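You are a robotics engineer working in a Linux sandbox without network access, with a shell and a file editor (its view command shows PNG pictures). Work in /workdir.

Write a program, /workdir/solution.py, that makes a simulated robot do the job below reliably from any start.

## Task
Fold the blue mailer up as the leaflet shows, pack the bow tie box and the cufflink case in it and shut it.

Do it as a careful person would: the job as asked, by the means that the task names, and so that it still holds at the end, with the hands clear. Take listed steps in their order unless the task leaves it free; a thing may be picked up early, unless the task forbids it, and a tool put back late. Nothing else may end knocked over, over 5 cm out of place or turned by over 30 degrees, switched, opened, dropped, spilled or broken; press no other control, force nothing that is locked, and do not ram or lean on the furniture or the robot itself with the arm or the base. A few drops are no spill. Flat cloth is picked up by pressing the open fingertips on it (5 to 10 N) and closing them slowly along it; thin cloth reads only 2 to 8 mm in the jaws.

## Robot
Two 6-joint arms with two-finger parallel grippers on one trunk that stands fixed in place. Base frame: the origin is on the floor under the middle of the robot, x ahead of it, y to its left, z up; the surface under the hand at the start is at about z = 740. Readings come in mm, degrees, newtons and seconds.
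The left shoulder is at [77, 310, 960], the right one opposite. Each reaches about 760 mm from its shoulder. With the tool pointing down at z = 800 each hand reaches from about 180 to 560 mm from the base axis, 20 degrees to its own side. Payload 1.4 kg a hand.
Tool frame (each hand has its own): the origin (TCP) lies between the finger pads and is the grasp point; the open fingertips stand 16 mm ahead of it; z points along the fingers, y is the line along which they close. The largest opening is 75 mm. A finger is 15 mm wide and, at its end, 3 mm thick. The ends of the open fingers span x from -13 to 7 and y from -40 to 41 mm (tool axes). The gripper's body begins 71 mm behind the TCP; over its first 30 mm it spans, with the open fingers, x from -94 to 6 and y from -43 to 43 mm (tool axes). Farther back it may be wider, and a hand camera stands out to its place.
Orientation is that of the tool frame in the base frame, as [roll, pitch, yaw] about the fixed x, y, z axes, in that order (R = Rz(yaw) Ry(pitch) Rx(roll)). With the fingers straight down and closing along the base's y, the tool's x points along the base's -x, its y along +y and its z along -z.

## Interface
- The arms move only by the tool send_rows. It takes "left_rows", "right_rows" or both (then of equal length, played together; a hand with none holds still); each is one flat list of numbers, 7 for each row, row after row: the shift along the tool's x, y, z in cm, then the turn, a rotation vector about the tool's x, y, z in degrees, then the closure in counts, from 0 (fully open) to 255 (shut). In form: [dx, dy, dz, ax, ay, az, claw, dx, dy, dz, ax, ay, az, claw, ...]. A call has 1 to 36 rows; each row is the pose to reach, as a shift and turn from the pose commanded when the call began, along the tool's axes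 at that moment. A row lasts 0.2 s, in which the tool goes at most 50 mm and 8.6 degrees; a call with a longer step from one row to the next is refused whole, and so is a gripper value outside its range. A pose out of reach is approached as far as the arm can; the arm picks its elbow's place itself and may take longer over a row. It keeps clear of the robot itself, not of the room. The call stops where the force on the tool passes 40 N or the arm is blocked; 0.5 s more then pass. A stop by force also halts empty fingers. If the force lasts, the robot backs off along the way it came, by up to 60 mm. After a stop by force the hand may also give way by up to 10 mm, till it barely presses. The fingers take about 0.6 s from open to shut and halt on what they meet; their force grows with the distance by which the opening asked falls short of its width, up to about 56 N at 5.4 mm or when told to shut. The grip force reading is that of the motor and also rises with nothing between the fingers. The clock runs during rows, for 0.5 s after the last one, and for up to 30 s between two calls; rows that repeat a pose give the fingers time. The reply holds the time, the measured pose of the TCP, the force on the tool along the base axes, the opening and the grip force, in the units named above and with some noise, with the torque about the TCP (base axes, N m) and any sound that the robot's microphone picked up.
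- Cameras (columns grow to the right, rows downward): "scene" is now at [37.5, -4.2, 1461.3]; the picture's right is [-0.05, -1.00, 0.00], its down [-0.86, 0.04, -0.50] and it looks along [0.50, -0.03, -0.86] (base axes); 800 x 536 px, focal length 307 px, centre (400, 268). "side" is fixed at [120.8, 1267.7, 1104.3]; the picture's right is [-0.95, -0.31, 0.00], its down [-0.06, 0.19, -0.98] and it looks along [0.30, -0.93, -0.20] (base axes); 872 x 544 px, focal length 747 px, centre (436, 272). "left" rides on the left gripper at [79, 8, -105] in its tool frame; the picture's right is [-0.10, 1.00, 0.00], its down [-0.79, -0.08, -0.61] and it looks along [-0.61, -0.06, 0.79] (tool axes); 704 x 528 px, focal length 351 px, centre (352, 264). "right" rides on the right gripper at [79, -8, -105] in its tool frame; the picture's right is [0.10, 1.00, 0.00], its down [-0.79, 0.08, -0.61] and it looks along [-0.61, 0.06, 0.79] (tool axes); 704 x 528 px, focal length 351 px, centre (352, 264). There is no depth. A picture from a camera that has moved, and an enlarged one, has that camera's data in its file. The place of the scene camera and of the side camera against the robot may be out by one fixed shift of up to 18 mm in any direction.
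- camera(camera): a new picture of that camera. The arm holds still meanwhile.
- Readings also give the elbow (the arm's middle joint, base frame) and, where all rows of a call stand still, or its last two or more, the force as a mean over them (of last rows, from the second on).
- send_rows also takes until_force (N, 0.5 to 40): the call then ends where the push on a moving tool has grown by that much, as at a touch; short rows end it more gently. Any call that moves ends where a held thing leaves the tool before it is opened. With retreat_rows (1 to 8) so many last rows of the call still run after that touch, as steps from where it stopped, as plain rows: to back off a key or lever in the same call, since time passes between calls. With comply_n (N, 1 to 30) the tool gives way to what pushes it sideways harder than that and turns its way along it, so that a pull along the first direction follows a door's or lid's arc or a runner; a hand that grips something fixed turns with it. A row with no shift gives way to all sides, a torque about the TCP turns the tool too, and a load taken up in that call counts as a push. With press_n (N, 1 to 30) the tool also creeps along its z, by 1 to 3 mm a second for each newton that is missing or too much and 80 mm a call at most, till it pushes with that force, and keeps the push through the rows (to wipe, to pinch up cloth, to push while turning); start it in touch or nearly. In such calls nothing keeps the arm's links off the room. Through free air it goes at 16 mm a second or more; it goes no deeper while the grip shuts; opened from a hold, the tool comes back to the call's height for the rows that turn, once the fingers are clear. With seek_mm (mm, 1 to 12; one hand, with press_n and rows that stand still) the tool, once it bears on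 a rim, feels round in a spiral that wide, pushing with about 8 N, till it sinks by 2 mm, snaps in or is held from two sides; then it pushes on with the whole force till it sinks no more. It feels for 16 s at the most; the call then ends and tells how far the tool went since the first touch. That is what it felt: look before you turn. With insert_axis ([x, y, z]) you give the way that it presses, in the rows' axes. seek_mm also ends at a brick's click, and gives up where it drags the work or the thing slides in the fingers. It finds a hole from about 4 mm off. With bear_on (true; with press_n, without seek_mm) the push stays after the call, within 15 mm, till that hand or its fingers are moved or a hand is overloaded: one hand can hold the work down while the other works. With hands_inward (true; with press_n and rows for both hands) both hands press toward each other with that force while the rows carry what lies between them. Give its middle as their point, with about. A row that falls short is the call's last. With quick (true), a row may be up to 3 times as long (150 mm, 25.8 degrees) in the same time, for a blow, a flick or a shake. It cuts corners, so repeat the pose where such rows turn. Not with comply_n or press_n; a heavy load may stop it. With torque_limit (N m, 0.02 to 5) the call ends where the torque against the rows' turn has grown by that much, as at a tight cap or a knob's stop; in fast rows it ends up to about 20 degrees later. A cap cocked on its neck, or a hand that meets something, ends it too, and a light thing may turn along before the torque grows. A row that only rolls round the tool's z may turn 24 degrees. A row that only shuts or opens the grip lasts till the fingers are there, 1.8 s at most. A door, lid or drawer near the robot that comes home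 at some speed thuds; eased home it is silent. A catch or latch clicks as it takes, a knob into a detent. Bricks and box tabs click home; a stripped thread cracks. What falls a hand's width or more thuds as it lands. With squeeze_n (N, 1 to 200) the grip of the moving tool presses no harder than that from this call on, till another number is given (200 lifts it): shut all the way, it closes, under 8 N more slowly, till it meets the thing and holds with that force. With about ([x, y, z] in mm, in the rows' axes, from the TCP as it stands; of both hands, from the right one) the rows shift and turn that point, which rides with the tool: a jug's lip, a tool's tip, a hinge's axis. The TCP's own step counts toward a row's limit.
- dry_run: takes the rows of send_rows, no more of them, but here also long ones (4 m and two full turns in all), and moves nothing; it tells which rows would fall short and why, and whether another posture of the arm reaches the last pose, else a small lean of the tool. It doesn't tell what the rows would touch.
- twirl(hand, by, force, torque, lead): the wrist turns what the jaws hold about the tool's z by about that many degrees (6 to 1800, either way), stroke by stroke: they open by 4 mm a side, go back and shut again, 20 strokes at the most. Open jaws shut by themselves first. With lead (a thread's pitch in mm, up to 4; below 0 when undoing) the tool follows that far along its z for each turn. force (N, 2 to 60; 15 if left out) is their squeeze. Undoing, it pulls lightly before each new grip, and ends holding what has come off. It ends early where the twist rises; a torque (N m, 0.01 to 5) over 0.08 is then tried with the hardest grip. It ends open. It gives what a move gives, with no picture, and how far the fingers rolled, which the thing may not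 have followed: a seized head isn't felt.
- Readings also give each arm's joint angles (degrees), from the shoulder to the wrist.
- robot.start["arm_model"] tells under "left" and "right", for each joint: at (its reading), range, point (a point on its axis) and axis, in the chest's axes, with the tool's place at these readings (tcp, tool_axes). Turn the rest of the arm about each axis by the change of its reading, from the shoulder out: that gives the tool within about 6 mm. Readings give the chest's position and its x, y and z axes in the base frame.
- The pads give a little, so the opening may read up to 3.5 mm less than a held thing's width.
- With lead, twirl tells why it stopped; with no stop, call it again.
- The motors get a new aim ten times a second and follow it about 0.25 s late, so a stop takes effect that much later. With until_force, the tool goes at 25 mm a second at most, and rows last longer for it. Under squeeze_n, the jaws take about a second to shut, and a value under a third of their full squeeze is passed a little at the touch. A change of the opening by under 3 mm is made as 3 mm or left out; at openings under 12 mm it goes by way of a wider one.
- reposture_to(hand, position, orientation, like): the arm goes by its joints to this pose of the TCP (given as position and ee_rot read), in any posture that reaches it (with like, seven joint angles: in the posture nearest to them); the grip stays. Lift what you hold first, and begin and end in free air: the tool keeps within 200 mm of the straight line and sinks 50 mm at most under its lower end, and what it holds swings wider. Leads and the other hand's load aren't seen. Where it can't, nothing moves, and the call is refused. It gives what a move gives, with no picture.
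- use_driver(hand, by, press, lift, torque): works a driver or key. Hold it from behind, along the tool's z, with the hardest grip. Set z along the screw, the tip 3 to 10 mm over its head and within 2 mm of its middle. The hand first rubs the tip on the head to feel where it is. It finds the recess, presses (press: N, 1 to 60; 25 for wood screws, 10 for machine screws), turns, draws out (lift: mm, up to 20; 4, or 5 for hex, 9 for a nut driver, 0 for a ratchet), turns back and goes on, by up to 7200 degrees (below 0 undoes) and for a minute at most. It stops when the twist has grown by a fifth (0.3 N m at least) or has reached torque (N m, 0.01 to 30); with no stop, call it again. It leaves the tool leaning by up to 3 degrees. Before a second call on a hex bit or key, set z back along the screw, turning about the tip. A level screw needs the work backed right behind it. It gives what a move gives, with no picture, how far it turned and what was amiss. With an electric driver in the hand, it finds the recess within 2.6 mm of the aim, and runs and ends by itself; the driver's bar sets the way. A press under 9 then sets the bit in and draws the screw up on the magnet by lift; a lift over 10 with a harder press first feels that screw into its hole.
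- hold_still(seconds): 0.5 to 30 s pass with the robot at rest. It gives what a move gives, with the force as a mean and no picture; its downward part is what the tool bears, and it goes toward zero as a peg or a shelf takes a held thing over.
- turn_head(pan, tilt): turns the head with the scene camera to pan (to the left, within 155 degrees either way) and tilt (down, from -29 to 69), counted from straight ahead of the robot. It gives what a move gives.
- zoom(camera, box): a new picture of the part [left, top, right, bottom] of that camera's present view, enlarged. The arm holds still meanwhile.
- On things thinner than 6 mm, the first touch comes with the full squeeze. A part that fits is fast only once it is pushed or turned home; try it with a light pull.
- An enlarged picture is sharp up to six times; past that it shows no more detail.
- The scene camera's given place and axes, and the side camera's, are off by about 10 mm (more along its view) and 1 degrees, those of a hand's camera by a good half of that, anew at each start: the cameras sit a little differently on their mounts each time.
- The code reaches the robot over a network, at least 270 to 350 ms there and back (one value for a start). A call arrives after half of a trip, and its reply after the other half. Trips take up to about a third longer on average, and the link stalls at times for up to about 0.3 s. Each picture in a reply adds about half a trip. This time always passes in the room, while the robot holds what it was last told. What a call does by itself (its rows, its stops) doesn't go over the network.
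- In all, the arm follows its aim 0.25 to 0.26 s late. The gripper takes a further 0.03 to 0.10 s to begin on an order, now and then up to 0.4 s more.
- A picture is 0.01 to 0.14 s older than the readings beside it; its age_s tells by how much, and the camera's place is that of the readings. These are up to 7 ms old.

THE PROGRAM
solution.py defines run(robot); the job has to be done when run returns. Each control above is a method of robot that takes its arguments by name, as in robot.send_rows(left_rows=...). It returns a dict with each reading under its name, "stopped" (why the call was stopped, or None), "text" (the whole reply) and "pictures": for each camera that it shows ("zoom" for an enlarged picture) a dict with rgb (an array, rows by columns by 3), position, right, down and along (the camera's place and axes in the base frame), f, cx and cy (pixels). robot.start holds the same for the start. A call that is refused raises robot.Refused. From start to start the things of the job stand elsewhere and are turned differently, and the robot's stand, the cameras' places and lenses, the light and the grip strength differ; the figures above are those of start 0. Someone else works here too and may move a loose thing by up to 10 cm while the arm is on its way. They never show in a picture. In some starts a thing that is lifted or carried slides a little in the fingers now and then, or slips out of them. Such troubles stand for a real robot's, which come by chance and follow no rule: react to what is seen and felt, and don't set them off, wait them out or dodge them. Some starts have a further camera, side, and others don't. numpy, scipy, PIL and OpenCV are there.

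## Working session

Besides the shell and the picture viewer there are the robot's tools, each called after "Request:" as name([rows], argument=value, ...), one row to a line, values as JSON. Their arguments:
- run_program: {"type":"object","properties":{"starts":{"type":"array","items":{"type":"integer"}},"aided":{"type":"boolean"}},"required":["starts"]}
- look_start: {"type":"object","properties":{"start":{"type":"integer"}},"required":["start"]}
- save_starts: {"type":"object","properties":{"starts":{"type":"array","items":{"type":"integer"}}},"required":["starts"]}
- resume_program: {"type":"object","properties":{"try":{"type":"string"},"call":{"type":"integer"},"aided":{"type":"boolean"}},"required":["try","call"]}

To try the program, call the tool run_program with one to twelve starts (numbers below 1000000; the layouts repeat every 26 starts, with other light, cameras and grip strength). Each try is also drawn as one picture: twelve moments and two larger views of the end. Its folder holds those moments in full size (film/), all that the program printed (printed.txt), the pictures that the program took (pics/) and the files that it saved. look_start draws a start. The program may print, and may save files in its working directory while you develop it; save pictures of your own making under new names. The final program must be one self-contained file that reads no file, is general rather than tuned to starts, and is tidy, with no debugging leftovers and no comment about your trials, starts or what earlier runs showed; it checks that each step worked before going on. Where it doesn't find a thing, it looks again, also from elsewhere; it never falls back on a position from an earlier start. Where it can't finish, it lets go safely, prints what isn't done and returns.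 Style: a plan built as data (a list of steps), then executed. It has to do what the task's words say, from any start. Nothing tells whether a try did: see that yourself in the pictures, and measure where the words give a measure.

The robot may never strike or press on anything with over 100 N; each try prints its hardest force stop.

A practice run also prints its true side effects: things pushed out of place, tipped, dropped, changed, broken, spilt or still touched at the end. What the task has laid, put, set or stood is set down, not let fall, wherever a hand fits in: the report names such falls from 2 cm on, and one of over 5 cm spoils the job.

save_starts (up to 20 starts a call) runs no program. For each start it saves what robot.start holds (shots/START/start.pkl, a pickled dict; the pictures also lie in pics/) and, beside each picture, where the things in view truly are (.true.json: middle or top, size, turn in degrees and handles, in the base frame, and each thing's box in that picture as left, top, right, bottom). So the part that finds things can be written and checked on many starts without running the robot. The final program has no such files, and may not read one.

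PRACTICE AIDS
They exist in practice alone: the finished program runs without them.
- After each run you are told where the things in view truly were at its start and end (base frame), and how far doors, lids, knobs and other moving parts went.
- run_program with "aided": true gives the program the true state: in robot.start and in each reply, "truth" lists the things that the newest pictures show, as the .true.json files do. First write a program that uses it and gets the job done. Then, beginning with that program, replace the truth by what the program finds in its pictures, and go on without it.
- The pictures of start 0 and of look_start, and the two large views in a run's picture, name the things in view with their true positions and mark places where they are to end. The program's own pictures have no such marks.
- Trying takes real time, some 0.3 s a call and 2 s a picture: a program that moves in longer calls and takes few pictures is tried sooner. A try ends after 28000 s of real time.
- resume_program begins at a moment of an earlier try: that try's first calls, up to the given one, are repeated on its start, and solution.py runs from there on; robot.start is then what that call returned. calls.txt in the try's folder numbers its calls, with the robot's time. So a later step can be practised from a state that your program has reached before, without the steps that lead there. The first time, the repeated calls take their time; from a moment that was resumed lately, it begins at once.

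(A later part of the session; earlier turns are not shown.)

```bash
cd /workdir && cat src/3_motion.py
```

```text
# ---------------------------------------------------------------- motion

OPEN = 75.0
JOINT_STIFFNESS = np.radians(vec(80, 80, 80, 20, 20, 20)) * 1000  # N mm for each degree
JOINT_FRICTION = vec(0.3, 0.7, 0.55, 0.3, 0.42, 0.48)  # degrees by which a joint trails


class Goal(namedtuple('Goal', 'tip axes opening force lever step swing')):
    """A fingertip pose in the base frame, and the force to exert at `lever` from the tip.

    It is reached at `step` mm a row, in a straight line or, with `swing`, joint by joint.
    """

    def but(self, shift=0, **changes):
        return self._replace(**{'tip': self.tip + shift, **changes})

    def back(self, distance, **changes):
        return self.but(-distance * self.axes[:, 2], **changes)


def goal(tip, axes, opening=0.0, force=(0, 0, 0), lever=(0, 0, 0), step=30, swing=False):
    return Goal(vec(*tip), axes, opening, vec(*force), vec(*lever), step, swing)


def clears_stand(pose):
    """Whether the hand camera and the wrist keep off the robot's own stand."""
    camera, wrist = pose.tip + pose.axes @ vec(79, 0, -121), pose.tip - pose.axes @ LINKS[5]
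    return (camera[0] > 208 or camera[2] > 895) and wrist[0] > 190


Move = namedtuple('Move', 'paths free options')


def move(paths, **options):
    """One call's worth of motion: a list of goals for each hand that takes part."""
    return Move(paths, False, options)


def hover(paths, **options):
    """A move that ends in free air, where the arms' sag can be learnt."""
    return Move(paths, True, options)


class Arm:
    """Turns goals into rows, making up for the soft joints and their friction."""

    def __init__(self, side, reply):
        self.side, self.name = side, 'left' if side == LEFT else 'right'
        self.model = Kinematics(side)
        self.sag, self.slack = np.zeros(6), np.zeros(6)
        self.read(reply)
        self.opening = OPEN
        self.give_in()

    def read(self, reply):
        self.joints = np.delete(reply[self.name + '_joint angles'], 2).astype(float)
        self.width = reply[self.name + '_grip_width']
        self.push = vec(*reply.get(self.name + '_mean force', reply[self.name + '_force']))

    def give_in(self):
        """Takes the place where the arm stands as the one commanded."""
        self.aim, self.sent = self.joints.copy(), self.joints.copy()
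        self.strain = np.zeros(6)
        self.force, self.lever = np.zeros((2, 3))

    @property
    def tip(self):
        return self.model.pose(self.joints)[0]

    def here(self, **changes):
        """The goal that was last aimed at."""
        return goal(*self.model.pose(self.aim), self.opening, self.force, self.lever).but(**changes)

    def reaches(self, *goals):
        return all(clears_stand(g) and self.model.joints(g.tip, g.axes) is not None for g in goals)

    def solve(self, tip, axes):
        joints = self.model.joints(tip, axes)
        if joints is None:
            raise Setback(f'the {self.name} arm cannot reach {np.round(tip)}')
        return joints

    def rows_needed(self, start, end):
        a, b = self.solve(start.tip, start.axes), self.solve(end.tip, end.axes)
        poses = [self.model.pose(a + (b - a) * k / 6) for k in range(7)] if end.swing \
            else [start[:2], end[:2]]
        way = sum(np.linalg.norm(q[0] - p[0]) for p, q in zip(poses, poses[1:]))
        angle = sum(np.linalg.norm(rotvec(p[1].T @ q[1])) for p, q in zip(poses, poses[1:]))
        return int(np.ceil(max(way / end.step, angle / min(7, end.step / 2), 0.1,
                               np.linalg.norm(end.force - start.force) / 9)))

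    def between(self, start, end, share):
        if end.swing:
            a, b = self.solve(start.tip, start.axes), self.solve(end.tip, end.axes)
            joints = a + (b - a) * share
        else:
            joints = self.solve(start.tip + (end.tip - start.tip) * share,
                                start.axes @ turn(share * rotvec(start.axes.T @ end.axes)))
        return (joints, start.force + (end.force - start.force) * share,
                start.lever + (end.lever - start.lever) * share, end.opening)

    def command(self, joints, force, lever, opening):
        """The joint angles to ask for so that the arm gets to these and exerts the force."""
        tip, _, hinges = forward(self.side, joints)
        torque = vec(*(np.cross(axis, tip + lever - place) @ force for place, axis in hinges))
        self.slack = np.clip(self.slack + (joints - self.aim) / 0.2, -1, 1)
        self.aim, self.force, self.lever, self.opening = joints, force, lever, opening
        return (joints + self.sag + self.strain + self.slack * JOINT_FRICTION
                + torque / JOINT_STIFFNESS)

    def tcp(self, joints):
        tip, axes, _ = forward(self.side, joints)
        return tip - axes @ TCP_TO_TIP, axes

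    def stride(self, a, b):
        """The step between two commands, as a share of the longest that a row may take."""
        (p, turned), (q, axes) = self.tcp(a), self.tcp(b)
        return max(np.linalg.norm(q - p) / 48, np.linalg.norm(rotvec(turned.T @ axes)) / 8.2)

    def row(self, joints, opening):
        (origin, frame), (place, axes) = self.tcp(self.sent), self.tcp(joints)
        return [float(value) for value in (*((place - origin) @ frame / 10),
                                           *rotvec(frame.T @ axes),
                                           round(255 * (1 - opening / OPEN)))]


class Rig:
    """The two arms, the cameras and the microphone."""

    def __init__(self, robot):
        self.robot = robot
        self.arms = {side: Arm(side, robot.start) for side in SIDES}
        self.overview, self.clicks = None, 0

    def call(self, control, **arguments):
        try:
            reply = getattr(self.robot, control)(**arguments)
        except self.robot.Refused as refusal:
            raise Setback(f'{control} was refused: {refusal}') from refusal
        self.clicks += str(reply.get('heard')).count('click')
        if 'left_joint angles' in reply:
            for arm in self.arms.values():
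                arm.read(reply)
        return reply

    def move(self, paths, rest=0, firm=False, **options):
        """Takes each hand through its list of goals; hands keep time goal by goal.

        What the arms fall short of a firm move's end is made up for in the next firm move.
        """
        arms = [self.arms[side] for side in paths]
        starts, plan = [arm.here() for arm in arms], []
        for index in range(max(map(len, paths.values()))):
            ends = [path[min(index, len(path) - 1)] for path in paths.values()]
            count = max(arm.rows_needed(a, b) for arm, a, b in zip(arms, starts, ends))
            plan += [[arm.between(a, b, (k + 1) / count) for arm, a, b in zip(arms, starts, ends)]
                     for k in range(count)]
            starts = ends
        commands = []
        for index, states in enumerate(plan + plan[-1:] * rest):
            for arm in () if firm else arms:
                arm.strain *= 1 - 1 / max(min(len(plan), 4) - index, 1)
            commands.append([(arm.command(*state), arm.opening) for arm, state in zip(arms, states)])
        self.send(arms, commands, **options)
        for arm in arms if firm else ():
            arm.strain = np.clip(arm.strain + 0.8 * (arm.aim - arm.joints), -5, 5)

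    def send(self, arms, commands, carrying=False, **options):
        """Sends joint commands as rows. Card that slips from the fingers does not end the move."""
        while commands:
            rows, last = [], [arm.sent for arm in arms]
            for asked in commands:
                count = 1 + int(max(arm.stride(a, b) for arm, a, (b, _) in zip(arms, last, asked)))
                rows += [[(a + (b - a) * (k + 1) / count, opening)
                          for a, (b, opening) in zip(last, asked)] for k in range(count)]
                last = [joints for joints, _ in asked]
            batch, commands = rows[:36], rows[36:]
            try:
                reply = self.call('send_rows', **options, **{
                    arm.name + '_rows': [value for row in batch for value in arm.row(*row[k])]
                    for k, arm in enumerate(arms)})
                stopped = reply['stopped'] or 'out of reach' in reply['text'] and 'out of reach'
            except Setback as refusal:
                stopped = str(refusal)
            for arm, (joints, _) in zip(arms, batch[-1]):
                arm.sent = arm.joints.copy() if stopped else joints
            slip = re.search(r'row (\d+).*left the tool', stopped or '')
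            if slip and not carrying:
                commands = rows[min(int(slip[1]), len(rows) - 1):]
            elif stopped:
                for arm in arms:
                    arm.give_in()
                raise Setback(f'a move was stopped: {stopped}')

    def play(self, *moves):
        for paths, free, options in moves:
            self.move(paths, **options)
            for side in paths if free else ():
                arm = self.arms[side]
                arm.sag += np.clip(0.6 * (arm.aim - arm.joints), -0.3, 0.3)

    def can_play(self, moves):
        return all(self.arms[side].reaches(*path) for m in moves for side, path in m.paths.items())

    def pin_down(self, side, target):
        """Goes to a goal by an absolute order, which makes the commanded pose known exactly."""
        arm = self.arms[side]
        joints = arm.solve(target.tip, target.axes)
        place, axes = arm.tcp(joints)
        angles = Rotation.from_matrix(axes).as_euler('xyz', degrees=True)
        self.call('reposture_to', hand=arm.name, position=place.tolist(), orientation=angles.tolist())
        arm.give_in()
        arm.aim, arm.sent = joints, joints

    def scene(self):
        """The scene camera's whole view."""
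        picture = self.call('camera', camera='scene')['pictures']['scene']
        self.overview = View(picture, self.overview and self.overview.camera)
        return self.overview

    def closeup(self, points, margin):
        """The scene camera's enlarged view of some points and a margin round them."""
        view, points = self.overview, np.atleast_2d(points)
        pixels = view.project(points)
        low, high = pixels.min(0), pixels.max(0)
        half = (high - low) / 2 + margin * view.scale(points.mean(0))
        half = view.size * min(np.max(half / view.size), 0.5)
        middle = np.clip((low + high) / 2, half, view.size - half)
        box = [int(round(value)) for value in (*(middle - half), *(middle + half))]
        return View(self.call('zoom', camera='scene', box=box)['pictures']['zoom'], view.camera)

    def snapshot(self, side):
        """A hand camera's picture, with the joint readings and the camera's nominal mount."""
        arm = self.arms[side]
        view = View(self.call('camera', camera=arm.name)['pictures'][arm.name])
        tip, axes, _ = forward(side, arm.joints)
        mount = Camera((view.camera.place - tip) @ axes, axes.T @ view.camera.axes)
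        view.camera = arm.model.camera(arm.joints, mount)
        return Snapshot(view, arm.joints, mount)
```

```bash
cd /workdir && cat src/4_moves.py
```

```text
# ---------------------------------------------------------------- manoeuvres

UPRIGHT = tool_axes(-Z, -X)
CREEP_ROWS = 60  # a crease held for 12 s keeps about 0.6 of its fold
ITEM_SQUEEZE = 12
HUB = vec(0, 50, 0)
DRAG_SPOTS = [(vec(*a, CARD), vec(*b, CARD)) for a, b in (
    ((-140, 0), (140, 0)), ((0, -45), (0, 200)), ((-118, -90), (118, 90)), ((118, -90), (-118, 90)))]


def outward(side):
    """The base direction toward an arm's own side."""
    return -side * Y


def leaning(side, sideways, ahead=0.0, camera=-X):
    """Tool axes pointing down, the hand leaning to its own side and back toward the robot."""
    return tool_axes(-Z - outward(side) * np.tan(np.radians(sideways))
                     + X * np.tan(np.radians(ahead)), camera)


def slanted(out, tilt, camera, lean=0.0):
    """Tool axes pointing down, the hand tilted toward `out` and leaning toward its camera."""
    return tool_axes((-out * sin(tilt) - Z * cos(tilt)) * cos(lean) - camera * sin(lean), camera)


class Workbench:
    """What the robot knows of the table, and the manoeuvres, each built as a list of moves."""

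    def __init__(self, robot):
        self.rig = Rig(robot)
        self.arms = self.rig.arms
        self.mailer, self.edge = None, None

    def at(self, point, hand, finger=None, **how):
        """A goal given in the mailer's frame, for the fingertip on the side `finger` if named."""
        axes = self.mailer.axes
        if finger is not None:
            how['lever'] = hand[:, 1] * np.sign(hand[:, 1] @ finger) * how['opening'] / 2
            point = point - how['lever']
        for key in ('force', 'lever'):
            how[key] = axes @ how.get(key, np.zeros(3))
        return goal(self.mailer.world(point), axes @ hand, **how)

    def on(self, panel, angles, point, hand, **how):
        """A goal given on the flat blank, carried along by a panel at these angles."""
        axes, origin = self.mailer.but(angles).frames()[panel]
        return goal(origin + axes @ point, axes @ hand, **how)

    def spot(self, panel, radius, angles, shift=0.0):
        """A point `radius` from a panel's crease, were the creases at these angles, and the way
        in which folding moves it. Both are in the mailer's frame."""
        axes, origin = self.mailer.but(angles).frames()[panel]
        point = origin + axes @ (PANELS[panel].hinge + radius * PANELS[panel].outward + shift)
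        return self.mailer.local(point), axes[:, 2] @ self.mailer.axes

    def push(self, panel, radius, angles, hand, force=0.0, shift=0.0, step=15, **how):
        """The goal at which a fingertip holds a panel, from its outer face, at these angles."""
        point, way = self.spot(panel, radius, angles, shift)
        return self.at(point - CARD * way, hand, force=force * way, step=step, **how)

    def aside(self, side, **how):
        """Where a hand waits, out of the scene camera's view of the work."""
        how.setdefault('opening', self.arms[side].opening)
        return goal(vec(290, 0, TABLE + 170) + 400 * outward(side), UPRIGHT, step=45, swing=True,
                    **how)

    def drag_stroke(self, spots, end, spin):
        """Both fingertips' paths for sliding the blank's hub to `end` while turning it."""
        def pose(share):
            body = self.mailer.but({'yaw': self.mailer['yaw'] + spin * share})
            hub = self.mailer.world(HUB) * (1 - share) + end * share
            return body.but(zip('xy', hub - body.axes @ HUB))

        paths = {}
        for side, spot in zip(SIDES, sorted(spots, key=lambda p: -pose(0.5).world(p)[1])):
            tips = [pose(k / 8).world(spot) for k in range(10)]
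            on = [goal(a, leaning(side, 22, 15), force=5 * unit(b - a) - 6 * Z, step=15)
                  for a, b in zip(tips, tips[1:])]
            first, last = (g.but(force=np.zeros(3), step=30) for g in (on[0], on[-1]))
            paths[side] = [first.but(50 * Z, step=45, swing=True), first.but(10 * Z),
                           first.but(step=8), first.but(force=-6 * Z), *on, on[-1],
                           last.but(force=-4 * Z), last.but(5 * Z, step=8), last.but(50 * Z)]
        feasible = all(self.arms[side].reaches(*path)
                       and min(g.tip[0] for g in path) > max(self.edge + 25, 250)
                       for side, path in paths.items())
        apart = min(a.tip[1] - b.tip[1] for a, b in zip(paths[LEFT], paths[RIGHT]))
        return (apart if feasible else 0), paths, pose(1)

    def peel(self, side, panel, length, camera, shift, lean, span=OPEN, squeeze=14, top=44):
        """Bends up a flap that lies flat.

        One fingertip pins the card behind the crease, the other one bears on the flap's edge,
        and the hand rolls over the first.
        """
        hinge, out = PANELS[panel].hinge + shift + 5 * sin(lean) * Z, PANELS[panel].outward
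        pin = hinge + (length - span) * out + CARD / 2 * Z

        def fingers(angle=0.0, gap=0.0, lift=0.0, bearing=1.0, opening=span, step=8, **how):
            edge = hinge + out * (length * cos(angle) + CARD / 2 * sin(angle)) \
                + Z * (length * sin(angle) - CARD / 2 * cos(angle))
            line = edge - pin - lift * Z
            along = unit(out * line[2] - Z * (line @ out)) * cos(lean) - camera * sin(lean)
            return self.at(edge - line / 2 + gap * out, tool_axes(along, camera),
                           opening=opening, lever=line / 2 * bearing, step=step, **how)

        beside, load = fingers(gap=8, lift=6), -27 * Z - squeeze / 2.5 * out
        rolled = [fingers(angle, bearing=-1.1, opening=0, force=load, step=12)
                  for angle in np.linspace(5, top, 8)]
        let_go = rolled[-1].but(opening=OPEN)
        clear = fingers(top / 2, step=30).but(45 * Z)
        return [
            hover({side: [beside.but(70 * Z, step=45, swing=True), beside.but(12 * Z, step=30)]}),
            move({side: [beside, beside.but(force=-3 * Z),
                         fingers(gap=-1, lift=6, force=-3 * Z - 1.5 * out, step=5),
                         fingers(bearing=-0.5, force=-27 * Z)]}),
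            move({side: [fingers(bearing=-0.7, opening=0, force=load)] * 4 + rolled},
                 squeeze_n=squeeze),
            move({side: [let_go, let_go, let_go.but(force=np.zeros(3)), clear]}, squeeze_n=200)]

    def raise_back_wall(self, side, near, lean):
        """Lifts the lid by its tuck flap, then presses the back wall far over and waits."""
        hand = slanted(Y, 50, near, lean)
        holder = self.at(vec(0, -24, CARD), slanted(-Y, 55, near, 7), step=8)

        def wall(radius, angle, force=0.0, step=15):
            return self.push('back', radius, {'back': angle}, hand, force, step=step)

        under = self.at(vec(0, 289, 4), hand, step=10)
        outside = self.at(vec(0, 321, 6), hand, step=20)
        return [
            hover({-side: [holder.but(90 * Z, step=45, swing=True), holder.but(12 * Z, step=30)],
                   side: [outside.but(55 * Z, step=45, swing=True), outside]}),
            move({-side: [holder, holder.but(force=-22 * Z)]}),
            move({side: [under] + [wall(np.interp(angle, (0, 30), (228, 215)), angle, 1.2, 25)
                                   for angle in range(5, 106, 10)]
                  + [wall(170, 92, 1.5, 20), wall(52, 87, 4, 20)]}),
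            move({side: [wall(52, angle, 6 + (angle - 95) / 10, 12)
                         for angle in (95, 110, 125, 135, 145, 155)]}, rest=CREEP_ROWS),
            move({side: [wall(52, angle) for angle in (140, 120, 100, 70)] + [wall(130, 50, step=30)]}),
            move({-side: [holder, holder.but(20 * Z), holder.back(70, step=30).but(40 * Z)]})]

    def raise_front_wall(self, side, near, lean):
        """Swings the front wall up by its faces, then presses it far over and waits.

        The other hand stands behind the back wall, so that the mailer cannot slide off.
        """
        def held(angle, tilt, radius=42, step=12, **how):
            point, _ = self.spot('front', radius, {'front': angle})
            return self.at(point, slanted(-Y, tilt, near, lean), step=step, **how)

        def pressed(angle, force):
            return self.push('front', 50, {'front': angle}, slanted(-Y, -12, near, lean), force,
                             opening=22, finger=-Y, step=12)

        stop = self.at(vec(0, 65, 12), slanted(Y, 45, near, lean), step=10)
        back = self.mailer.axes @ Y
        under, taken = held(20, 50, 45, opening=36), held(38, 50, force=-3 * Z, step=8)
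        free = held(85, 5, 50, opening=36)
        return [
            hover({side: [under.but(-35 * back + 50 * Z, step=45, swing=True),
                          under.but(-35 * back + 3 * Z, step=30)],
                   -side: [stop.but(70 * back + 50 * Z, step=45, swing=True),
                           stop.but(20 * back, step=30)]}),
            move({-side: [stop]}),
            move({side: [under, held(30, 50, opening=20, step=8), taken, taken, taken]}),
            move({side: [held(angle, 90 - angle, force=-8 * Z) for angle in range(45, 106, 10)]}),
            move({side: [pressed(105, 4), pressed(105, 5)]
                  + [pressed(angle, 6 + (angle - 95) / 10) for angle in (115, 125, 135, 145, 152)]},
                 rest=CREEP_ROWS),
            move({side: [pressed(125, 2), pressed(100, 0), free, free.back(60, step=30)],
                  -side: [stop, stop, stop, stop.but(50 * back + 50 * Z, step=30)]})]

    def wall_grip(self, camera, shift, lean):
        """The goal at which a hand has the upright front wall between its shut fingers."""
        point, _ = self.spot('front', 34, {'front': 87}, shift)
        return self.at(point, slanted(-Y, 3, camera, lean), step=12)

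    def take_wall(self, side, grip, press):
        around = grip.but(opening=40)
        return [hover({side: [around.back(40, step=45, swing=True).but(45 * Z),
                              around.back(15, step=30).but(30 * Z)]}),
                move({side: [around, grip.but(opening=14), grip, grip, grip.but(force=-press * Z)]})]

    def leave_wall(self, side, grip):
        around = grip.but(opening=40)
        return [move({side: [grip, around, around, around.back(40, step=30).but(45 * Z)]})]

    def carry_box(self, side, camera, end):
        """Slides the mailer toward a place by its front wall, as far as one grip allows."""
        grip = self.wall_grip(camera, 0 * X, 12)
        point, hand = self.mailer.local(grip.tip), self.mailer.axes.T @ grip.axes
        change = vec(end['x'] - self.mailer['x'], end['y'] - self.mailer['y'],
                     wrap(end['yaw'] - self.mailer['yaw']))
        path, reached = [], self.mailer
        for share in np.linspace(0, 1, 13):
            body = self.mailer.but({key: self.mailer[key] + share * step
                                    for key, step in zip(PLACE, change)})
            on = goal(body.world(point), body.axes @ hand, force=-2 * Z, step=20)
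            if not self.arms[side].reaches(on, on.back(40).but(45 * Z)):
                break
            path, reached = path + [on], body
        if not path:
            return 0, [], reached
        return (len(path), self.take_wall(side, grip, 2) + [move({side: path})]
                + self.leave_wall(side, path[-1].but(force=np.zeros(3))), reached)

    def fold_ear(self, side, wall, lean, top=132):
        """Pushes an ear round into the box with a fingertip, low down, and waits."""
        panel, out = (wall + ' ear', side), PANELS[wall].outward
        hand = turn(-20 * side * Z) @ slanted(side * X, 57, -Y, lean)

        def pressed(angle, force=0.0, radius=42):
            return self.push(panel, radius, {panel: angle, wall: 86}, hand, force, 78 * out)

        start, away = pressed(self.mailer[panel] - 25, radius=45), self.mailer.axes @ (side * X)
        return [
            hover({side: [start.but(70 * away + 70 * Z, step=45, swing=True),
                          start.but(40 * away + 5 * Z, step=30)]}),
            move({side: [start] + [pressed(angle, 1 + angle / 90)
                                   for angle in np.linspace(self.mailer[panel], top, 10)]}, rest=CREEP_ROWS // 2),
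            move({side: [pressed(100), pressed(70), pressed(60, radius=75).but(30 * away + 50 * Z)]})]

    def right_back_wall(self, side, lean):
        """Pushes the back wall, which sinks when jolted, upright by its corner."""
        hand = turn(-12 * side * Z) @ slanted(side * X, 65, -Y, lean)

        def pressed(angle, force=0.0):
            return self.push('back', 46, {'back': angle}, hand, force, 88 * side * X, step=8)

        start, away = pressed(self.mailer['back'] - 15), self.mailer.axes @ (side * X)
        return [hover({side: [start.but(90 * away + 40 * Z, step=45, swing=True),
                              start.but(35 * away, step=30)]}),
                move({side: [start.but(step=15), pressed(80, 1), pressed(90, 3)]}, rest=3),
                move({side: [pressed(85), pressed(75), pressed(72).but(90 * away + 20 * Z, step=30)]})]

    def roll_side(self, side, grip, lean):
        """Rolls a side wall up over the ears and pinches it till its tabs are home.

        The other hand, which holds the front wall, tips the box for a finger to get under.
        """
        out, inner = side * X, ('inner', side)
        pivot, tip = self.mailer.world(-98 * out), turn(self.mailer.axes @ (-5 * side * Y))
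        tipped = goal(pivot + tip @ (grip.tip - pivot), tip @ grip.axes, step=8)

        def pressed(outer, top, fold, radius, tilt, opening, force, step=15):
            angles = {('outer', side): outer, ('top', side): top, inner: fold}
            return self.push(inner, radius, angles, slanted(out, tilt, -Y, lean), force, -12 * Y,
                             step, opening=opening, finger=-out)

        def sweep(*stages):
            stages = np.array(stages, float)
            shares = np.arange(1, 3 * len(stages) - 2) / 3
            return [pressed(*(np.interp(share, range(len(stages)), column) for column in stages.T))
                    for share in shares]

        under = self.at(vec(214 * side, -12, 7), slanted(out, 50, -Y, lean), step=12)
        away = self.mailer.axes @ out
        pinch = self.at(vec(95 * side, -12, 13), slanted(out, 0, -Y, lean), step=10)
        return [
            hover({side: [under.but(45 * away + 60 * Z, step=45, swing=True),
                          under.but(45 * away + 2 * Z, step=30)]}),
            move({-side: [grip, tipped]}),
            move({side: [under]}),
            move({-side: [grip, grip.but(force=-15 * Z)]}),
            move({side: sweep((6, 0, 2, 40, 50, 0, 0), (22, 6, 8, 40, 50, 0, 1),
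                              (45, 15, 16, 40, 42, 24, 1.2), (70, 25, 26, 41, 30, 48, 1.5),
                              (88, 35, 36, 44, 15, 68, 2), (90, 45, 46, 46, 3, 72, 2.5))}),
            move({side: sweep((90, 45, 46, 46, 3, 72, 2.5), (90, 58, 55, 48, 0, 68, 3),
                              (90, 75, 62, 54, 0, 56, 3), (90, 88, 68, 58, 0, 44, 3))}, rest=2),
            move({side: [pinch.but(-9 * away, opening=30), pinch.but(-5 * away, opening=20),
                         pinch, pinch]}, rest=3),
            move({side: [pinch.but(opening=40)] * 2 + [pinch.back(75, opening=40, step=30)]})]

    def seat_tabs(self, side, inset, lean):
        """Presses on a rolled side wall from above."""
        top = self.at(vec(side * (92 - inset), -6, 71), slanted(-Y, 8, side * X, lean), step=8)
        return [hover({side: [top.but(70 * Z, step=45, swing=True), top.but(12 * Z, step=30)]}),
                move({side: [top, top.but(force=-17 * Z)]}, rest=4),
                move({side: [top, top.but(60 * Z, step=30)]})]

    def wing_grip(self, side, wing, lid, lean=37, **how):
        hand = tool_axes(-Y * cos(lean) - side * X * sin(lean), side * X)
        return self.on(('wing', side), {('wing', side): wing, 'lid': lid},
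                       vec(side * 131, 200, CARD / 2), hand, **{'step': 14, **how})

    def fold_wings(self, end):
        """Twists both wings forward at once and draws the lid down by them, into the box."""
        def both(path, kind=move):
            return kind({side: path(side) for side in SIDES})

        def taken(side):
            return self.wing_grip(side, max(self.mailer['wing', side], 20), lid)

        def around(side):
            lying = self.wing_grip(side, self.mailer['wing', side], self.mailer['lid'])
            return taken(side).but(tip=lying.tip, opening=50)

        def closing(side):
            return taken(side).but(0.6 * (around(side).tip - taken(side).tip), opening=25)

        lid = max(self.mailer['lid'], 6)
        return [
            both(lambda s: [around(s).back(65, step=45, swing=True), around(s).back(35, step=30)], hover),
            both(lambda s: [around(s), closing(s)] + [taken(s)] * 3),
            both(lambda s: [self.wing_grip(s, wing, lid) for wing in
                            np.linspace(max(self.mailer['wing', s], 20), 93, 9)[1:]]),
            both(lambda s: [self.wing_grip(s, 93, angle) for angle in np.linspace(lid, end, 6)]
                 + [self.wing_grip(s, 89, end)])]

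    def lower_lid(self, side, lean, lid, end):
        """One hand leaves its wing and presses the lid further down by the tuck flap."""
        def pressed(angle, bend=6, force=0.0):
            return self.push('tuck', 22, {'lid': angle, 'tuck': self.mailer['tuck'] + bend},
                             slanted(-Y, 0, side * X, lean), force, step=12)

        land, away = pressed(lid - 2, 0), self.mailer.axes @ (side * X)
        return [move({side: self.leave_wing(side, lid)}),
                hover({side: [land.but(150 * away + 50 * Z, step=45, swing=True),
                              land.but(35 * Z, step=30), land.but(15 * Z, step=30)]}),
                move({side: [land]}),
                move({-side: self.leave_wing(-side, lid)}),
                move({side: [pressed(angle, force=angle / 45) for angle in np.linspace(lid, end, 6)]},
                     rest=CREEP_ROWS),
                move({side: [pressed(angle, 0) for angle in np.linspace(end - 8, 28, 5)]
                      + [pressed(28, 0).but(40 * Z, step=30)]})]

    def leave_wing(self, side, lid):
        around = self.wing_grip(side, 89, lid, opening=18)
        return [around, around, around.back(30),
                around.back(30, step=30).but(self.mailer.axes @ (90 * side * X) + 25 * Z)]

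    def corner(self, side, lean, lid, tuck, radius, tilt, force, roof=0.0):
        """The goal at which the nearer fingertip holds the tuck flap at these angles, while
        the other finger lies `roof` above the lid."""
        opening = min((radius * sin(tuck) + 2 + roof) / cos(lid - tilt), OPEN)
        point, _ = self.spot('tuck', radius, {'lid': lid, 'tuck': tuck})
        hinge, _ = self.spot('lid', 0, {})
        at = self.push('tuck', radius, {'lid': lid, 'tuck': tuck}, slanted(-Y, tilt, side * X, lean),
                       step=12, opening=opening, finger=-Y)
        return at.but(force=self.mailer.axes @ unit(hinge - point) * force)

    def backstop(self, side, tilt):
        """The goal at which a fingertip stands behind the back wall, and the ways there and away."""
        back, away = self.mailer.axes @ Y, self.mailer.axes @ (side * X)
        stop = self.at(vec(0, 66 + 14 * sin(tilt), 56), slanted(-Y, tilt, side * X, 40), step=10)
        way = [stop.but(190 * away - 10 * back + 60 * Z, step=45, swing=True),
               stop.but(130 * away + 18 * back + 30 * Z, step=30), stop.but(18 * back, step=30)]
        return stop, way, way[:0:-1]

    def fold_tuck(self, side, lean, stop_tilt):
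        """Folds the tuck flap by pushing its free edge toward the lid's hinge."""
        def edge(lid, tuck, tilt, force, gap=0.0):
            point, _ = self.spot('tuck', 61, {'lid': lid, 'tuck': tuck})
            hinge, _ = self.spot('lid', 0, {})
            return self.at(point - vec(0, 5 + gap, 17), slanted(-Y, tilt, side * X, lean),
                           force=force * unit(hinge - point), step=10)

        def sweep(start, end):
            stages = np.linspace(start, end, 4)[1:]
            return move({side: [edge(*stage) for stage in stages],
                         -side: [stop.but(force=-0.9 * stage[3] * back) for stage in stages]},
                        firm=True)

        back, away = self.mailer.axes @ Y, self.mailer.axes @ (side * X)
        stop, come, leave = self.backstop(-side, stop_tilt)
        lid, tuck = self.mailer['lid'], self.mailer['tuck']
        stages = [(lid, tuck, -12, 0), (lid, tuck + 8, -12, 6), (lid - 1, 45, -10, 5.5),
                  (50, 70, -5, 4.5), (48, 95, 0, 4), (46, 115, 8, 4)]
        before = edge(*stages[0], gap=18)
        return [hover({side: [before.but(150 * away + 50 * Z, step=45, swing=True),
                              before.but(40 * Z, step=30), before], -side: come}),
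                move({side: [edge(*stages[0], gap=1)], -side: [stop]}, firm=True),
                *(sweep(a, b) for a, b in zip(stages, stages[1:])),
                move({side: [edge(*stages[-1])], -side: [stop.but(force=-3.6 * back)]}, firm=True,
                     rest=CREEP_ROWS // 2),
                move({side: [edge(48, 95, 0, 2), edge(48, 70, -5, 0), edge(48, 55, -5, 0, 12),
                             edge(48, 55, -5, 0, 12).but(70 * Z + 60 * away, step=30)],
                      -side: [stop.but(force=-2 * back), stop] + leave})]

    def shut_lid(self, side, lean, stop_tilt):
        def corner(*stage):
            return self.corner(side, lean, *stage)

        def sweep(start, end):
            stages = np.linspace(start, end, 4)[1:]
            return move({side: [corner(*stage) for stage in stages],
                         -side: [stop.but(force=-0.75 * stage[4] * back) for stage in stages]}, firm=True)

        def roof(angle, force):
            return self.push('lid', 98, {'lid': angle}, slanted(-Y, 30, side * X, lean), force,
                             step=10, opening=55, finger=Y)

        back, away = self.mailer.axes @ Y, self.mailer.axes @ (side * X)
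        stop, come, leave = self.backstop(-side, stop_tilt)
        lid, tuck = self.mailer['lid'], self.mailer['tuck']
        stages = [(lid, tuck - 3, 48, 36, 0, 15), (lid, 85, 48, 40, 2.5, 10),
                  (lid, 100, 46, 43, 4, 6), (52, 110, 45, 45, 5, 0), (60, 109, 38, 47, 6, 0),
                  (67, 105, 31, 48, 6, 0), (72, 100, 25, 48, 4, 0)]
        land = corner(*stages[0])
        return [
            hover({side: [land.but(150 * away + 60 * Z - 15 * back, step=45, swing=True), land.but(40 * Z - 15 * back, step=30),
                          land.but(8 * Z - 12 * back, step=30)],
                   -side: come}),
            move({side: [land], -side: [stop]}, firm=True),
            *(sweep(a, b) for a, b in zip(stages, stages[1:])),
            move({side: [roof(72, 3), roof(80, 4), roof(91, 5), roof(91, 8)], -side: [stop]}, rest=CREEP_ROWS),
            move({side: [roof(90, 0), roof(80, 0), roof(60, 0)]}),
            move({side: [roof(60, 0).but(60 * Z, step=30)], -side: leave})]

    def press_lid(self, side, lean):
        """Presses the lid home near its front edge."""
        def pressed(angle, force=0.0):
            return self.push('lid', 100, {'lid': angle}, slanted(-Y, 0, side * X, lean), force, step=10)

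        above = pressed(self.mailer['lid'] - 6)
        return [hover({side: [above.but(70 * Z, step=45, swing=True), above.but(10 * Z, step=30)]}),
                move({side: [above, pressed(85, 3), pressed(89, 5)]}, rest=CREEP_ROWS),
                move({side: [pressed(85), pressed(70).but(50 * Z, step=30)]})]

    def grasps(self, side, body, lengthwise):
        """Goals for taking an item, each with the hand's axes and height once the item is level."""
        to_arm = (shoulder(side) - body.origin) @ body.axes
        for tilt, lean, sign in itertools.product((0, 8, 15), (5, 15, -5, 25), SIDES):
            camera, across = (sign * Y, X) if lengthwise else (sign * X, Y)
            across = across * np.sign(across @ to_arm)
            height = 6 + 25 * sin(tilt)
            tip = body.world((0, 0, height + self.mailer.floor_under(body.origin)))
            yield (goal(tip, body.axes @ slanted(across, tilt, camera, lean), step=10),
                   slanted(across, 0, camera, lean), height)

    def reach_for(self, side, grasp):
        above = grasp.but(opening=OPEN, step=45)
        return [hover({side: [above.but(125 * Z, swing=True), above.but(70 * Z)]}, rest=1)]

    def pick_up(self, side, grasp, width):
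        around = grasp.but(opening=min(width + 20, OPEN))
        return [move({side: [around.but(32 * Z, step=25)]}, firm=True, rest=1),
                move({side: [around]}, firm=True),
                move({side: [grasp]}, firm=True, rest=5, squeeze_n=ITEM_SQUEEZE)]

    def set_down(self, side, way, place, width):
        """Carries an item along some goals to its place, sets it down and lets go."""
        around = place.but(opening=min(width + 9, OPEN), step=20)
        return [move({side: way + [place.but(30 * Z, step=20)]}, firm=True, rest=1, carrying=True),
                move({side: [place.but(26 * Z)]}, firm=True, rest=1, carrying=True),
                move({side: [place.but(6 * Z), place.but(force=-2 * Z, step=5)]}, firm=True,
                     carrying=True),
                move({side: [around] * 3}, firm=True, squeeze_n=200),
                move({side: [around.but(20 * Z), around.but(110 * Z, step=40)]})]
```

```bash
cd /workdir && cat src/5_job.py
```

```text
# ---------------------------------------------------------------- the job

FACING = {'x': 424, 'y': 0, 'yaw': -90}
LEANS = (0, 8, 16, 24, 32)
ROLLED = {'outer': 90, 'top': 86, 'inner': 93}
ARCHED = {'outer': 50, 'top': 54, 'inner': 40}
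WINGS = tuple(('wing', side) for side in SIDES)


def on_side(angles, side):
    return {(name, side): angle for name, angle in angles.items()}


class Job(Workbench):
    """The actions of the plan, the looks that follow them, and the tests of their effect."""

    def __init__(self, robot):
        super().__init__(robot)
        self.lid_side, self.items, self.unsure = None, {}, set(ITEMS)
        self.calibrated, self.clicks = set(), {side: 0 for side in SIDES}
        self.groups, self.outcomes, self.up_to_date = [], [], False

    # -- looking

    def expect(self, groups, *outcomes):
        """Notes for the next look which creases may move, and the states they may end in."""
        self.groups, self.outcomes = groups, [self.mailer.but(angles) for angles in outcomes]

    def look(self):
        """Takes the hands aside and reads the mailer's place and the creases that may have moved."""
        self.rig.play(hover({side: [self.aside(side)] for side in SIDES}))
        self.unsure = set(ITEMS)
        guesses = self.outcomes + [self.mailer]
        for margin in (45, 200, 45):
            corners = np.vstack([corners for guess in guesses for corners in guess.corners()])
            view = self.rig.closeup(corners, margin)
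            found, share = read_mailer(view, guesses, self.groups)
            if share > 0.7 and view.shows(view.project(found.world((0, 0, 0)))):
                self.mailer = found
                if any('lid' in group for group in self.groups):
                    self.look_from_side()
                self.up_to_date = True
                return self.expect([])
            guesses = [guess.but({key: found[key] for key in PLACE}) for guess in guesses]
        raise Setback('the mailer cannot be made out')

    def look_from_side(self):
        """Reads the lid and its tuck flap in a hand camera, which sees them in profile."""
        for side in (RIGHT, LEFT):
            pose = self.at(vec(235 * side, -10, 70), slanted(-Y, 0, side * X, 22), opening=OPEN,
                           step=45, swing=True)
            if self.arms[side].reaches(pose):
                self.rig.play(hover({side: [pose]}, rest=1))
                found, share = read_mailer(self.rig.snapshot(side).view, [self.mailer],
                                           [('lid', 'tuck')])
                self.rig.play(hover({side: [self.aside(side)]}))
                if share > 0.6:
                    self.mailer = self.mailer.but({key: found[key] for key in ('lid', 'tuck')})
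                    return

    def item(self, item):
        """An item's place. If in doubt, it is sought where it was last, then all over the table."""
        if item not in self.unsure:
            return self.items[item]
        places = [(vec(self.edge + 260, y * item.side, TABLE), 270) for y in (-380, 0, 380)]
        if item in self.items:
            places.insert(0, (self.items[item].origin, 130))
        for point, margin in places:
            for near in red_patches(self.rig.closeup(point, margin), item, self.edge):
                body, share = fit_item(self.rig.closeup(near, 90), item, near, self.mailer)
                if share > 0.55:
                    self.items[item] = body
                    self.unsure.remove(item)
                    return body
        raise Setback(f'the {item.name} is not in view')

    def sight_item(self, item, side):
        """Corrects an item's place by the camera of the hand above it."""
        view, before = self.rig.snapshot(side).view, self.items[item]
        for near in red_patches(view, item, self.edge):
            body, share = fit_item(view, item, near, self.mailer)
            if share > 0.55 and np.linalg.norm(body.origin - before.origin) < 15 \
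                    and abs(wrap(body['yaw'] - before['yaw'], 180)) < 12:
                return body.but({'yaw': before['yaw'] + wrap(body['yaw'] - before['yaw'], 180)})
        raise Setback(f'the {item.name} is no longer where it was')

    # -- acting

    def perform(self, candidates):
        """Plays the first list of moves that the arms can follow, if the mailer is still there."""
        moves = next(filter(self.rig.can_play, candidates), None)
        if moves is None:
            raise OutOfReach('the work is out of reach')
        self.rig.play(moves[0])
        view = self.rig.closeup(np.vstack(self.mailer.corners()), 100)
        if stray_card(view, self.mailer, 12) > 900:
            raise Setback('the mailer is no longer as it was seen')
        self.rig.play(*moves[1:])

    def withdraw(self):
        """Lets go of any card, draws both hands back along their fingers and takes them aside."""
        for side, arm in self.arms.items():
            opening = min(arm.width + 20, OPEN) if arm.width > 1.5 else 0
            free = arm.here(opening=opening, force=np.zeros(3), step=20)
            ways = [[free, free, free.back(back), free.back(back).but(up * Z, step=30)]
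                    for back, up in ((50, 70), (30, 40), (0, 40), (0, 0))]
            for way in ways:
                with contextlib.suppress(Setback):
                    self.rig.play(move({side: way}, squeeze_n=200))
                    break
        for side in SIDES:
            with contextlib.suppress(Setback):
                self.rig.play(move({side: [self.aside(side)]}))
            self.rig.pin_down(side, self.aside(side))

    def survey(self):
        """Finds the table's edge and the flat blank, and corrects the scene camera's place by it."""
        for side in SIDES:
            self.rig.pin_down(side, self.aside(side).but(vec(-30, 0, 20) + 80 * outward(side)))
        for pan, tilt in ((0, 62), (0, 50), (20, 62), (-20, 62)):
            self.rig.call('turn_head', pan=pan, tilt=tilt)
            self.rig.overview = None
            view = self.rig.scene()
            self.edge = find_table_edge(view)
            with contextlib.suppress(Setback):
                blank = search_mailer(view, Mailer({'x': 400}), range(0, 360, 3))
                view = self.rig.closeup(np.vstack(blank.corners()), 45)
                blank, _ = fit_rigid(view, blank, BLANK, blue_ends, (25, 15, 10))
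                seen = sight_blank(view, blank, view.camera, blank.origin, (12, 8, 5, 3, 3))
                if len(seen.points) > 0.55 * len(BLANK.points):
                    self.mailer, self.rig.overview.camera = blank, seen.camera
                    self.lid_side = LEFT if abs(wrap(blank['yaw'])) < 90 else RIGHT
                    return

    def calibrate(self, side):
        """Learns the arm's errors from hand camera pictures of the flat blank."""
        before, away, snapshots = self.mailer, outward(side), []
        middle = before.world((0, 40, 0))
        middle = vec(np.clip(middle[0], 380, 450), np.clip(middle[1], -80, 80), TABLE)
        for offset, axes in ((vec(-30, 0, 130) + 150 * away, leaning(side, 10, 0)),
                             (vec(-90, 0, 70) + 40 * away, leaning(side, 5, 28)),
                             (vec(-20, 0, 60) - 10 * away, leaning(side, 30, 12)),
                             (vec(-80, 0, 100) + 70 * away, leaning(side, 0, -10, -X - 0.6 * away)),
                             (vec(20, 0, 60) + 130 * away, leaning(side, 25, 5, away)),
                             (vec(-40, 0, 70) + 200 * away, leaning(side, 40, 0, away - X))):
            pose = goal(middle + offset, axes, OPEN, step=45, swing=True)
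            if self.arms[side].reaches(pose):
                self.rig.play(hover({side: [pose]}, rest=1))
                snapshots.append(self.rig.snapshot(side))
        self.look()
        if np.abs(self.mailer.world(BLANK.points) - before.world(BLANK.points)).max() > 2:
            raise Setback('the mailer was moved while it served as a target')
        self.arms[side].model = calibrate_arm(side, snapshots, self.mailer)
        self.calibrated.add(side)

    def transfer(self, item, lengthwise, point, cameras):
        """Takes an item to a point, where the hand camera is to face one of these ways."""
        body, width = self.item(item), item.size[0 if lengthwise else 1]
        side = item.side if abs(body['y']) < 140 else LEFT if body['y'] > 0 else RIGHT
        high = max(self.mailer.floor_under(p) for p in (point, body.origin)) and self.mailer['back'] > 45
        lift = (95 if high else 45) * Z

        def carrying(grasp, place):
            gate = place.but(lift + 170 * outward(side) - 15 * X, step=35, swing=True)
            way = [gate, place.but(lift - 15 * X, step=30)] if high and abs(body['y']) > 140 else []
            return [grasp.but(15 * Z), grasp.but(lift, step=25), *way,
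                    place.but(lift, step=35, swing=True)]

        for camera, (index, (grasp, hand, height)) in itertools.product(
                cameras, enumerate(self.grasps(side, body, lengthwise))):
            spin = np.degrees(np.arctan2(*camera[1::-1]) - np.arctan2(*hand[1::-1, 0]))
            place = goal(point + (height + self.mailer.floor_under(point)) * Z,
                         turn(spin * Z) @ hand, step=10)
            if self.rig.can_play(self.reach_for(side, grasp) + self.pick_up(side, grasp, width)
                                 + self.set_down(side, carrying(grasp, place), place, width)):
                break
        else:
            raise Setback(f'the {item.name} is out of reach')
        self.rig.play(*self.reach_for(side, grasp))
        grasp = list(self.grasps(side, self.sight_item(item, side), lengthwise))[index][0]
        self.rig.play(*self.pick_up(side, grasp, width))
        if abs(self.arms[side].width - width) > 6:
            raise Setback(f'the {item.name} is not between the fingers')
        self.items[item] = body.but(zip('xy', point))
        try:
            self.rig.play(*self.set_down(side, carrying(grasp, place), place, width))
        except Setback:
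            arm = self.arms[side]
            if arm.opening == 0 and abs(arm.width - width) < 6:
                up = arm.here().but((grasp.tip + lift - arm.tip) * Z)
                way = [up, grasp.but(lift, step=35, swing=True)]
                self.rig.play(*self.set_down(side, way, grasp, width))
            raise

    def park(self, item):
        """Moves an item to the side of the table, clear of the blank and the hands."""
        side = LEFT if self.item(item)['y'] > 0 else RIGHT
        point = vec(max(self.edge + 80, 370), 0, TABLE) + 465 * outward(side)
        first = -X if item.lengthwise else outward(side)
        self.transfer(item, False, point, [turn(a * Z) @ first for a in (0, 30, -30, 60, -60, 90, -90)])

    def pack(self, item):
        point = self.mailer.world((item.berth, 0, 0))
        self.transfer(item, item.lengthwise, point, [self.mailer.axes @ X * np.sign(item.berth)])

    def layout(self):
        """Where the flat blank is to lie: across the table, with its lid toward one arm."""
        return Mailer({'x': np.clip(self.edge + 85, 400, 430), 'y': 100 * self.lid_side,
                       'yaw': 90 + 90 * self.lid_side})

    def drag_blank(self):
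        """Slides the flat blank toward its place under two fingertips, by one stroke."""
        end = self.layout()
        for limit in (75, 55, 35, 15, 0):
            spin = np.clip(1.1 * wrap(end['yaw'] - self.mailer['yaw']), -limit, limit)
            apart, paths, result = max((self.drag_stroke(spots, end.world(HUB), spin)
                                        for spots in DRAG_SPOTS), key=lambda stroke: stroke[0])
            if apart > 150:
                self.expect([], result.state)
                return self.perform([[hover({side: path[:2] for side, path in paths.items()}),
                                      move({side: path[2:] for side, path in paths.items()})]])
        raise Setback('the blank cannot be reached with both hands')

    def bend_up(self, panel):
        side, length, inset, squeeze = (self.lid_side, 61, 30, 14) if panel == 'tuck' \
            else (-self.lid_side, 67, 40, 18)
        near = self.lid_side * X
        self.expect([(panel,)], {panel: 18})
        self.perform(self.peel(side, panel, length, near, inset * near, lean, squeeze=squeeze)
                     for lean in LEANS)

    def raise_back(self):
        self.expect([('back',), ('tuck',)] + [(('back ear', s),) for s in SIDES], {'back': 86})
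        self.perform(self.raise_back_wall(self.lid_side, self.lid_side * X, lean) for lean in LEANS)

    def raise_front(self):
        self.expect([('back',), ('front',)] + [(('front ear', s),) for s in SIDES], {'front': 85})
        self.perform(self.raise_front_wall(-self.lid_side, self.lid_side * X, lean) for lean in LEANS)

    def face_robot(self):
        """Slides the mailer by its front wall toward the place where it is finished."""
        side = RIGHT if (self.mailer.axes @ Y)[1] >= 0 else LEFT
        _, moves, result = max((self.carry_box(side, sign * X, FACING) for sign in (side, -side)),
                               key=lambda way: way[0])
        self.expect([] if self.clicks[LEFT] else [('back',), ('front',)], result.state)
        self.perform([moves] if moves else [])

    @contextlib.contextmanager
    def held_by(self, side):
        """While this lasts, one hand holds the mailer down by its front wall."""
        grip = self.wall_grip(side * X, 50 * side * X, 30)
        self.perform([self.take_wall(side, grip, 15)])
        yield grip
        self.rig.play(*self.leave_wall(side, grip))

    def fold_ears(self, side):
        ears = [(wall + ' ear', side) for wall in ('front', 'back')]
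        self.expect([('back',), ('front',)] + [(ear,) for ear in ears], dict.fromkeys(ears, 84))
        with self.held_by(-side):
            for wall, ear in zip(('front', 'back'), ears):
                if self.mailer[ear] < 70:
                    self.perform(self.fold_ear(side, wall, lean) for lean in LEANS)
                    self.mailer = self.mailer.but({ear: 84})

    def roll_in(self, side):
        chain = [(name, side) for name in ROLLED]
        inside = {'front': 89, 'back': 90, ('front ear', side): 89, ('back ear', side): 89}
        self.expect([('back',)] + [(name,) for name in chain],
                    on_side(ROLLED, side) | inside, on_side(ARCHED, side))
        before = self.rig.clicks
        with self.held_by(-side) as grip:
            if self.mailer['back'] < 87:
                self.perform(self.right_back_wall(side, lean) for lean in (0, 6, 12))
                self.mailer = self.mailer.but({'back': 88})
            self.perform(self.roll_side(side, grip, lean) for lean in (25, 20, 15))
        self.clicks[side] += self.rig.clicks - before

    def click_in(self, side):
        before = self.rig.clicks
        self.expect([], on_side(ROLLED, side))
        self.perform(self.seat_tabs(side, 0, lean) for lean in (5, 10))
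        self.clicks[side] += self.rig.clicks - before

    def tuck_wings(self):
        self.expect([('lid',)] + [(wing,) for wing in WINGS],
                    {'lid': 52, **dict.fromkeys(WINGS, 88)}, {'lid': 14, **dict.fromkeys(WINGS, 52)})
        self.perform(self.fold_wings(39) + self.lower_lid(RIGHT, lean, 39, 70) for lean in (25, 15, 35))

    def bend_tuck(self):
        self.expect([('lid', 'tuck')], {'lid': 46, 'tuck': 72})
        self.perform(self.fold_tuck(RIGHT, lean, tilt) for lean in (30, 25, 35) for tilt in (0, 8, 16))

    def shut(self):
        self.expect([('lid', 'tuck')], {'lid': 90, 'tuck': 89})
        if self.tuck_inside():
            self.perform(self.press_lid(RIGHT, lean) for lean in (10, 20))
        else:
            self.perform(self.shut_lid(RIGHT, lean, tilt) for lean in (30, 25, 35) for tilt in (0, 8, 16))

    # -- testing

    def parked(self, item):
        body = self.item(item)
        return abs(body['y']) > 430 and np.linalg.norm((body.origin - shoulder(item.side))[:2]) < 450

    def packed(self, item):
        corners = self.item(item).world(np.pad(footprint(item), ((0, 0), (0, 1))))
        u, v, _ = self.mailer.local(corners).T
        return np.abs(u).max() < 85 and v.min() > -50 and v.max() < 60 \
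            and abs(u.mean() - item.berth) < 6

    def laid_out(self):
        end = self.layout()
        return np.linalg.norm(end.world(HUB) - self.mailer.world(HUB)) < 20 \
            and abs(wrap(end['yaw'] - self.mailer['yaw'])) < 7

    def facing(self):
        x, y, yaw = (self.mailer[key] - FACING[key] for key in PLACE)
        return abs(x) < 11 and abs(y) < 20 and abs(wrap(yaw)) < 6

    def folded(self, angle, *creases):
        return all(self.mailer[crease] >= angle for crease in creases)

    def tuck_inside(self):
        _, v, z = self.spot('tuck', 61, {})[0]
        return v > -62 and z < 60


Step = namedtuple('Step', 'what action done needs tries', defaults=((), 4))


def make_plan(job):
    """The steps in their order. A step's needs are earlier steps that have to hold for it."""
    def step(what, action, done, *args, **how):
        return Step(what, functools.partial(action, *args), done, **how)

    def sided(make):
        return [make(side, job.arms[side].name) for side in SIDES]

    def ears_step(side, name):
        return step(f'fold the {name} ears in', job.fold_ears,
                    lambda: job.folded(70, ('front ear', side), ('back ear', side)), side, needs=[face])

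    def side_steps(side, name):
        roll = step(f'roll the {name} side wall in', job.roll_in,
                    lambda: job.folded(75, ('outer', side), ('inner', side)), side, needs=[face])
        return [roll, step(f'click the {name} tabs home', job.click_in,
                           lambda: job.clicks[side] >= 2, side, needs=[roll])]

    face = step('turn the mailer to face the robot', job.face_robot, job.facing, tries=6)
    wings = step('fold the wings into the box', job.tuck_wings,
                 lambda: job.folded(72, *WINGS) and job.folded(30, 'lid'), needs=[face])
    tuck = step('fold the tuck flap', job.bend_tuck,
                lambda: job.tuck_inside() or job.folded(55, 'tuck') and job.mailer['lid'] < 57,
                needs=[wings])
    return [
        step('find the flat mailer', job.survey, lambda: job.mailer is not None, tries=2),
        *sided(lambda side, name: step(f'check the {name} arm against its camera', job.calibrate,
                                       lambda: side in job.calibrated, side)),
        *(step(f'move the {item.name} out of the way', job.park,
               functools.partial(job.parked, item), item, tries=5) for item in ITEMS),
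        step('lay the blank out between the hands', job.drag_blank, job.laid_out, tries=8),
        step('bend up the front wall', job.bend_up, lambda: job.folded(11, 'front'), 'front'),
        step('bend up the tuck flap', job.bend_up, lambda: job.folded(10, 'tuck'), 'tuck'),
        step('raise the back wall', job.raise_back, lambda: job.folded(70, 'back')),
        step('raise the front wall', job.raise_front, lambda: job.folded(72, 'front')),
        face,
        *sided(ears_step),
        *itertools.chain(*sided(side_steps)),
        *(step(f'pack the {item.name}', job.pack, functools.partial(job.packed, item), item,
               needs=[face], tries=5) for item in ITEMS),
        wings,
        tuck,
        step('shut the lid', job.shut, lambda: job.tuck_inside() and job.folded(85, 'lid'),
             needs=[tuck]),
    ]


def carry_out(job, step):
    """Tries a step until its effect is seen; tells whether it was."""
    for attempt in range(step.tries + 1):
        try:
            if job.mailer and not job.up_to_date:
                job.look()
            if step.done():
                return True
            if attempt == step.tries or not all(carry_out(job, need) for need in step.needs):
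                return False
            job.up_to_date = False
            step.action()
        except Setback as setback:
            print(f'{step.what}: {setback}')
            job.withdraw()
    return False


def run(robot):
    job = Job(robot)
    plan = make_plan(job)
    for index, step in enumerate(plan):
        if not carry_out(job, step):
            print('Not done:', '; '.join(left.what for left in plan[index:]))
            return
    print('The mailer is folded, packed and shut.')
```

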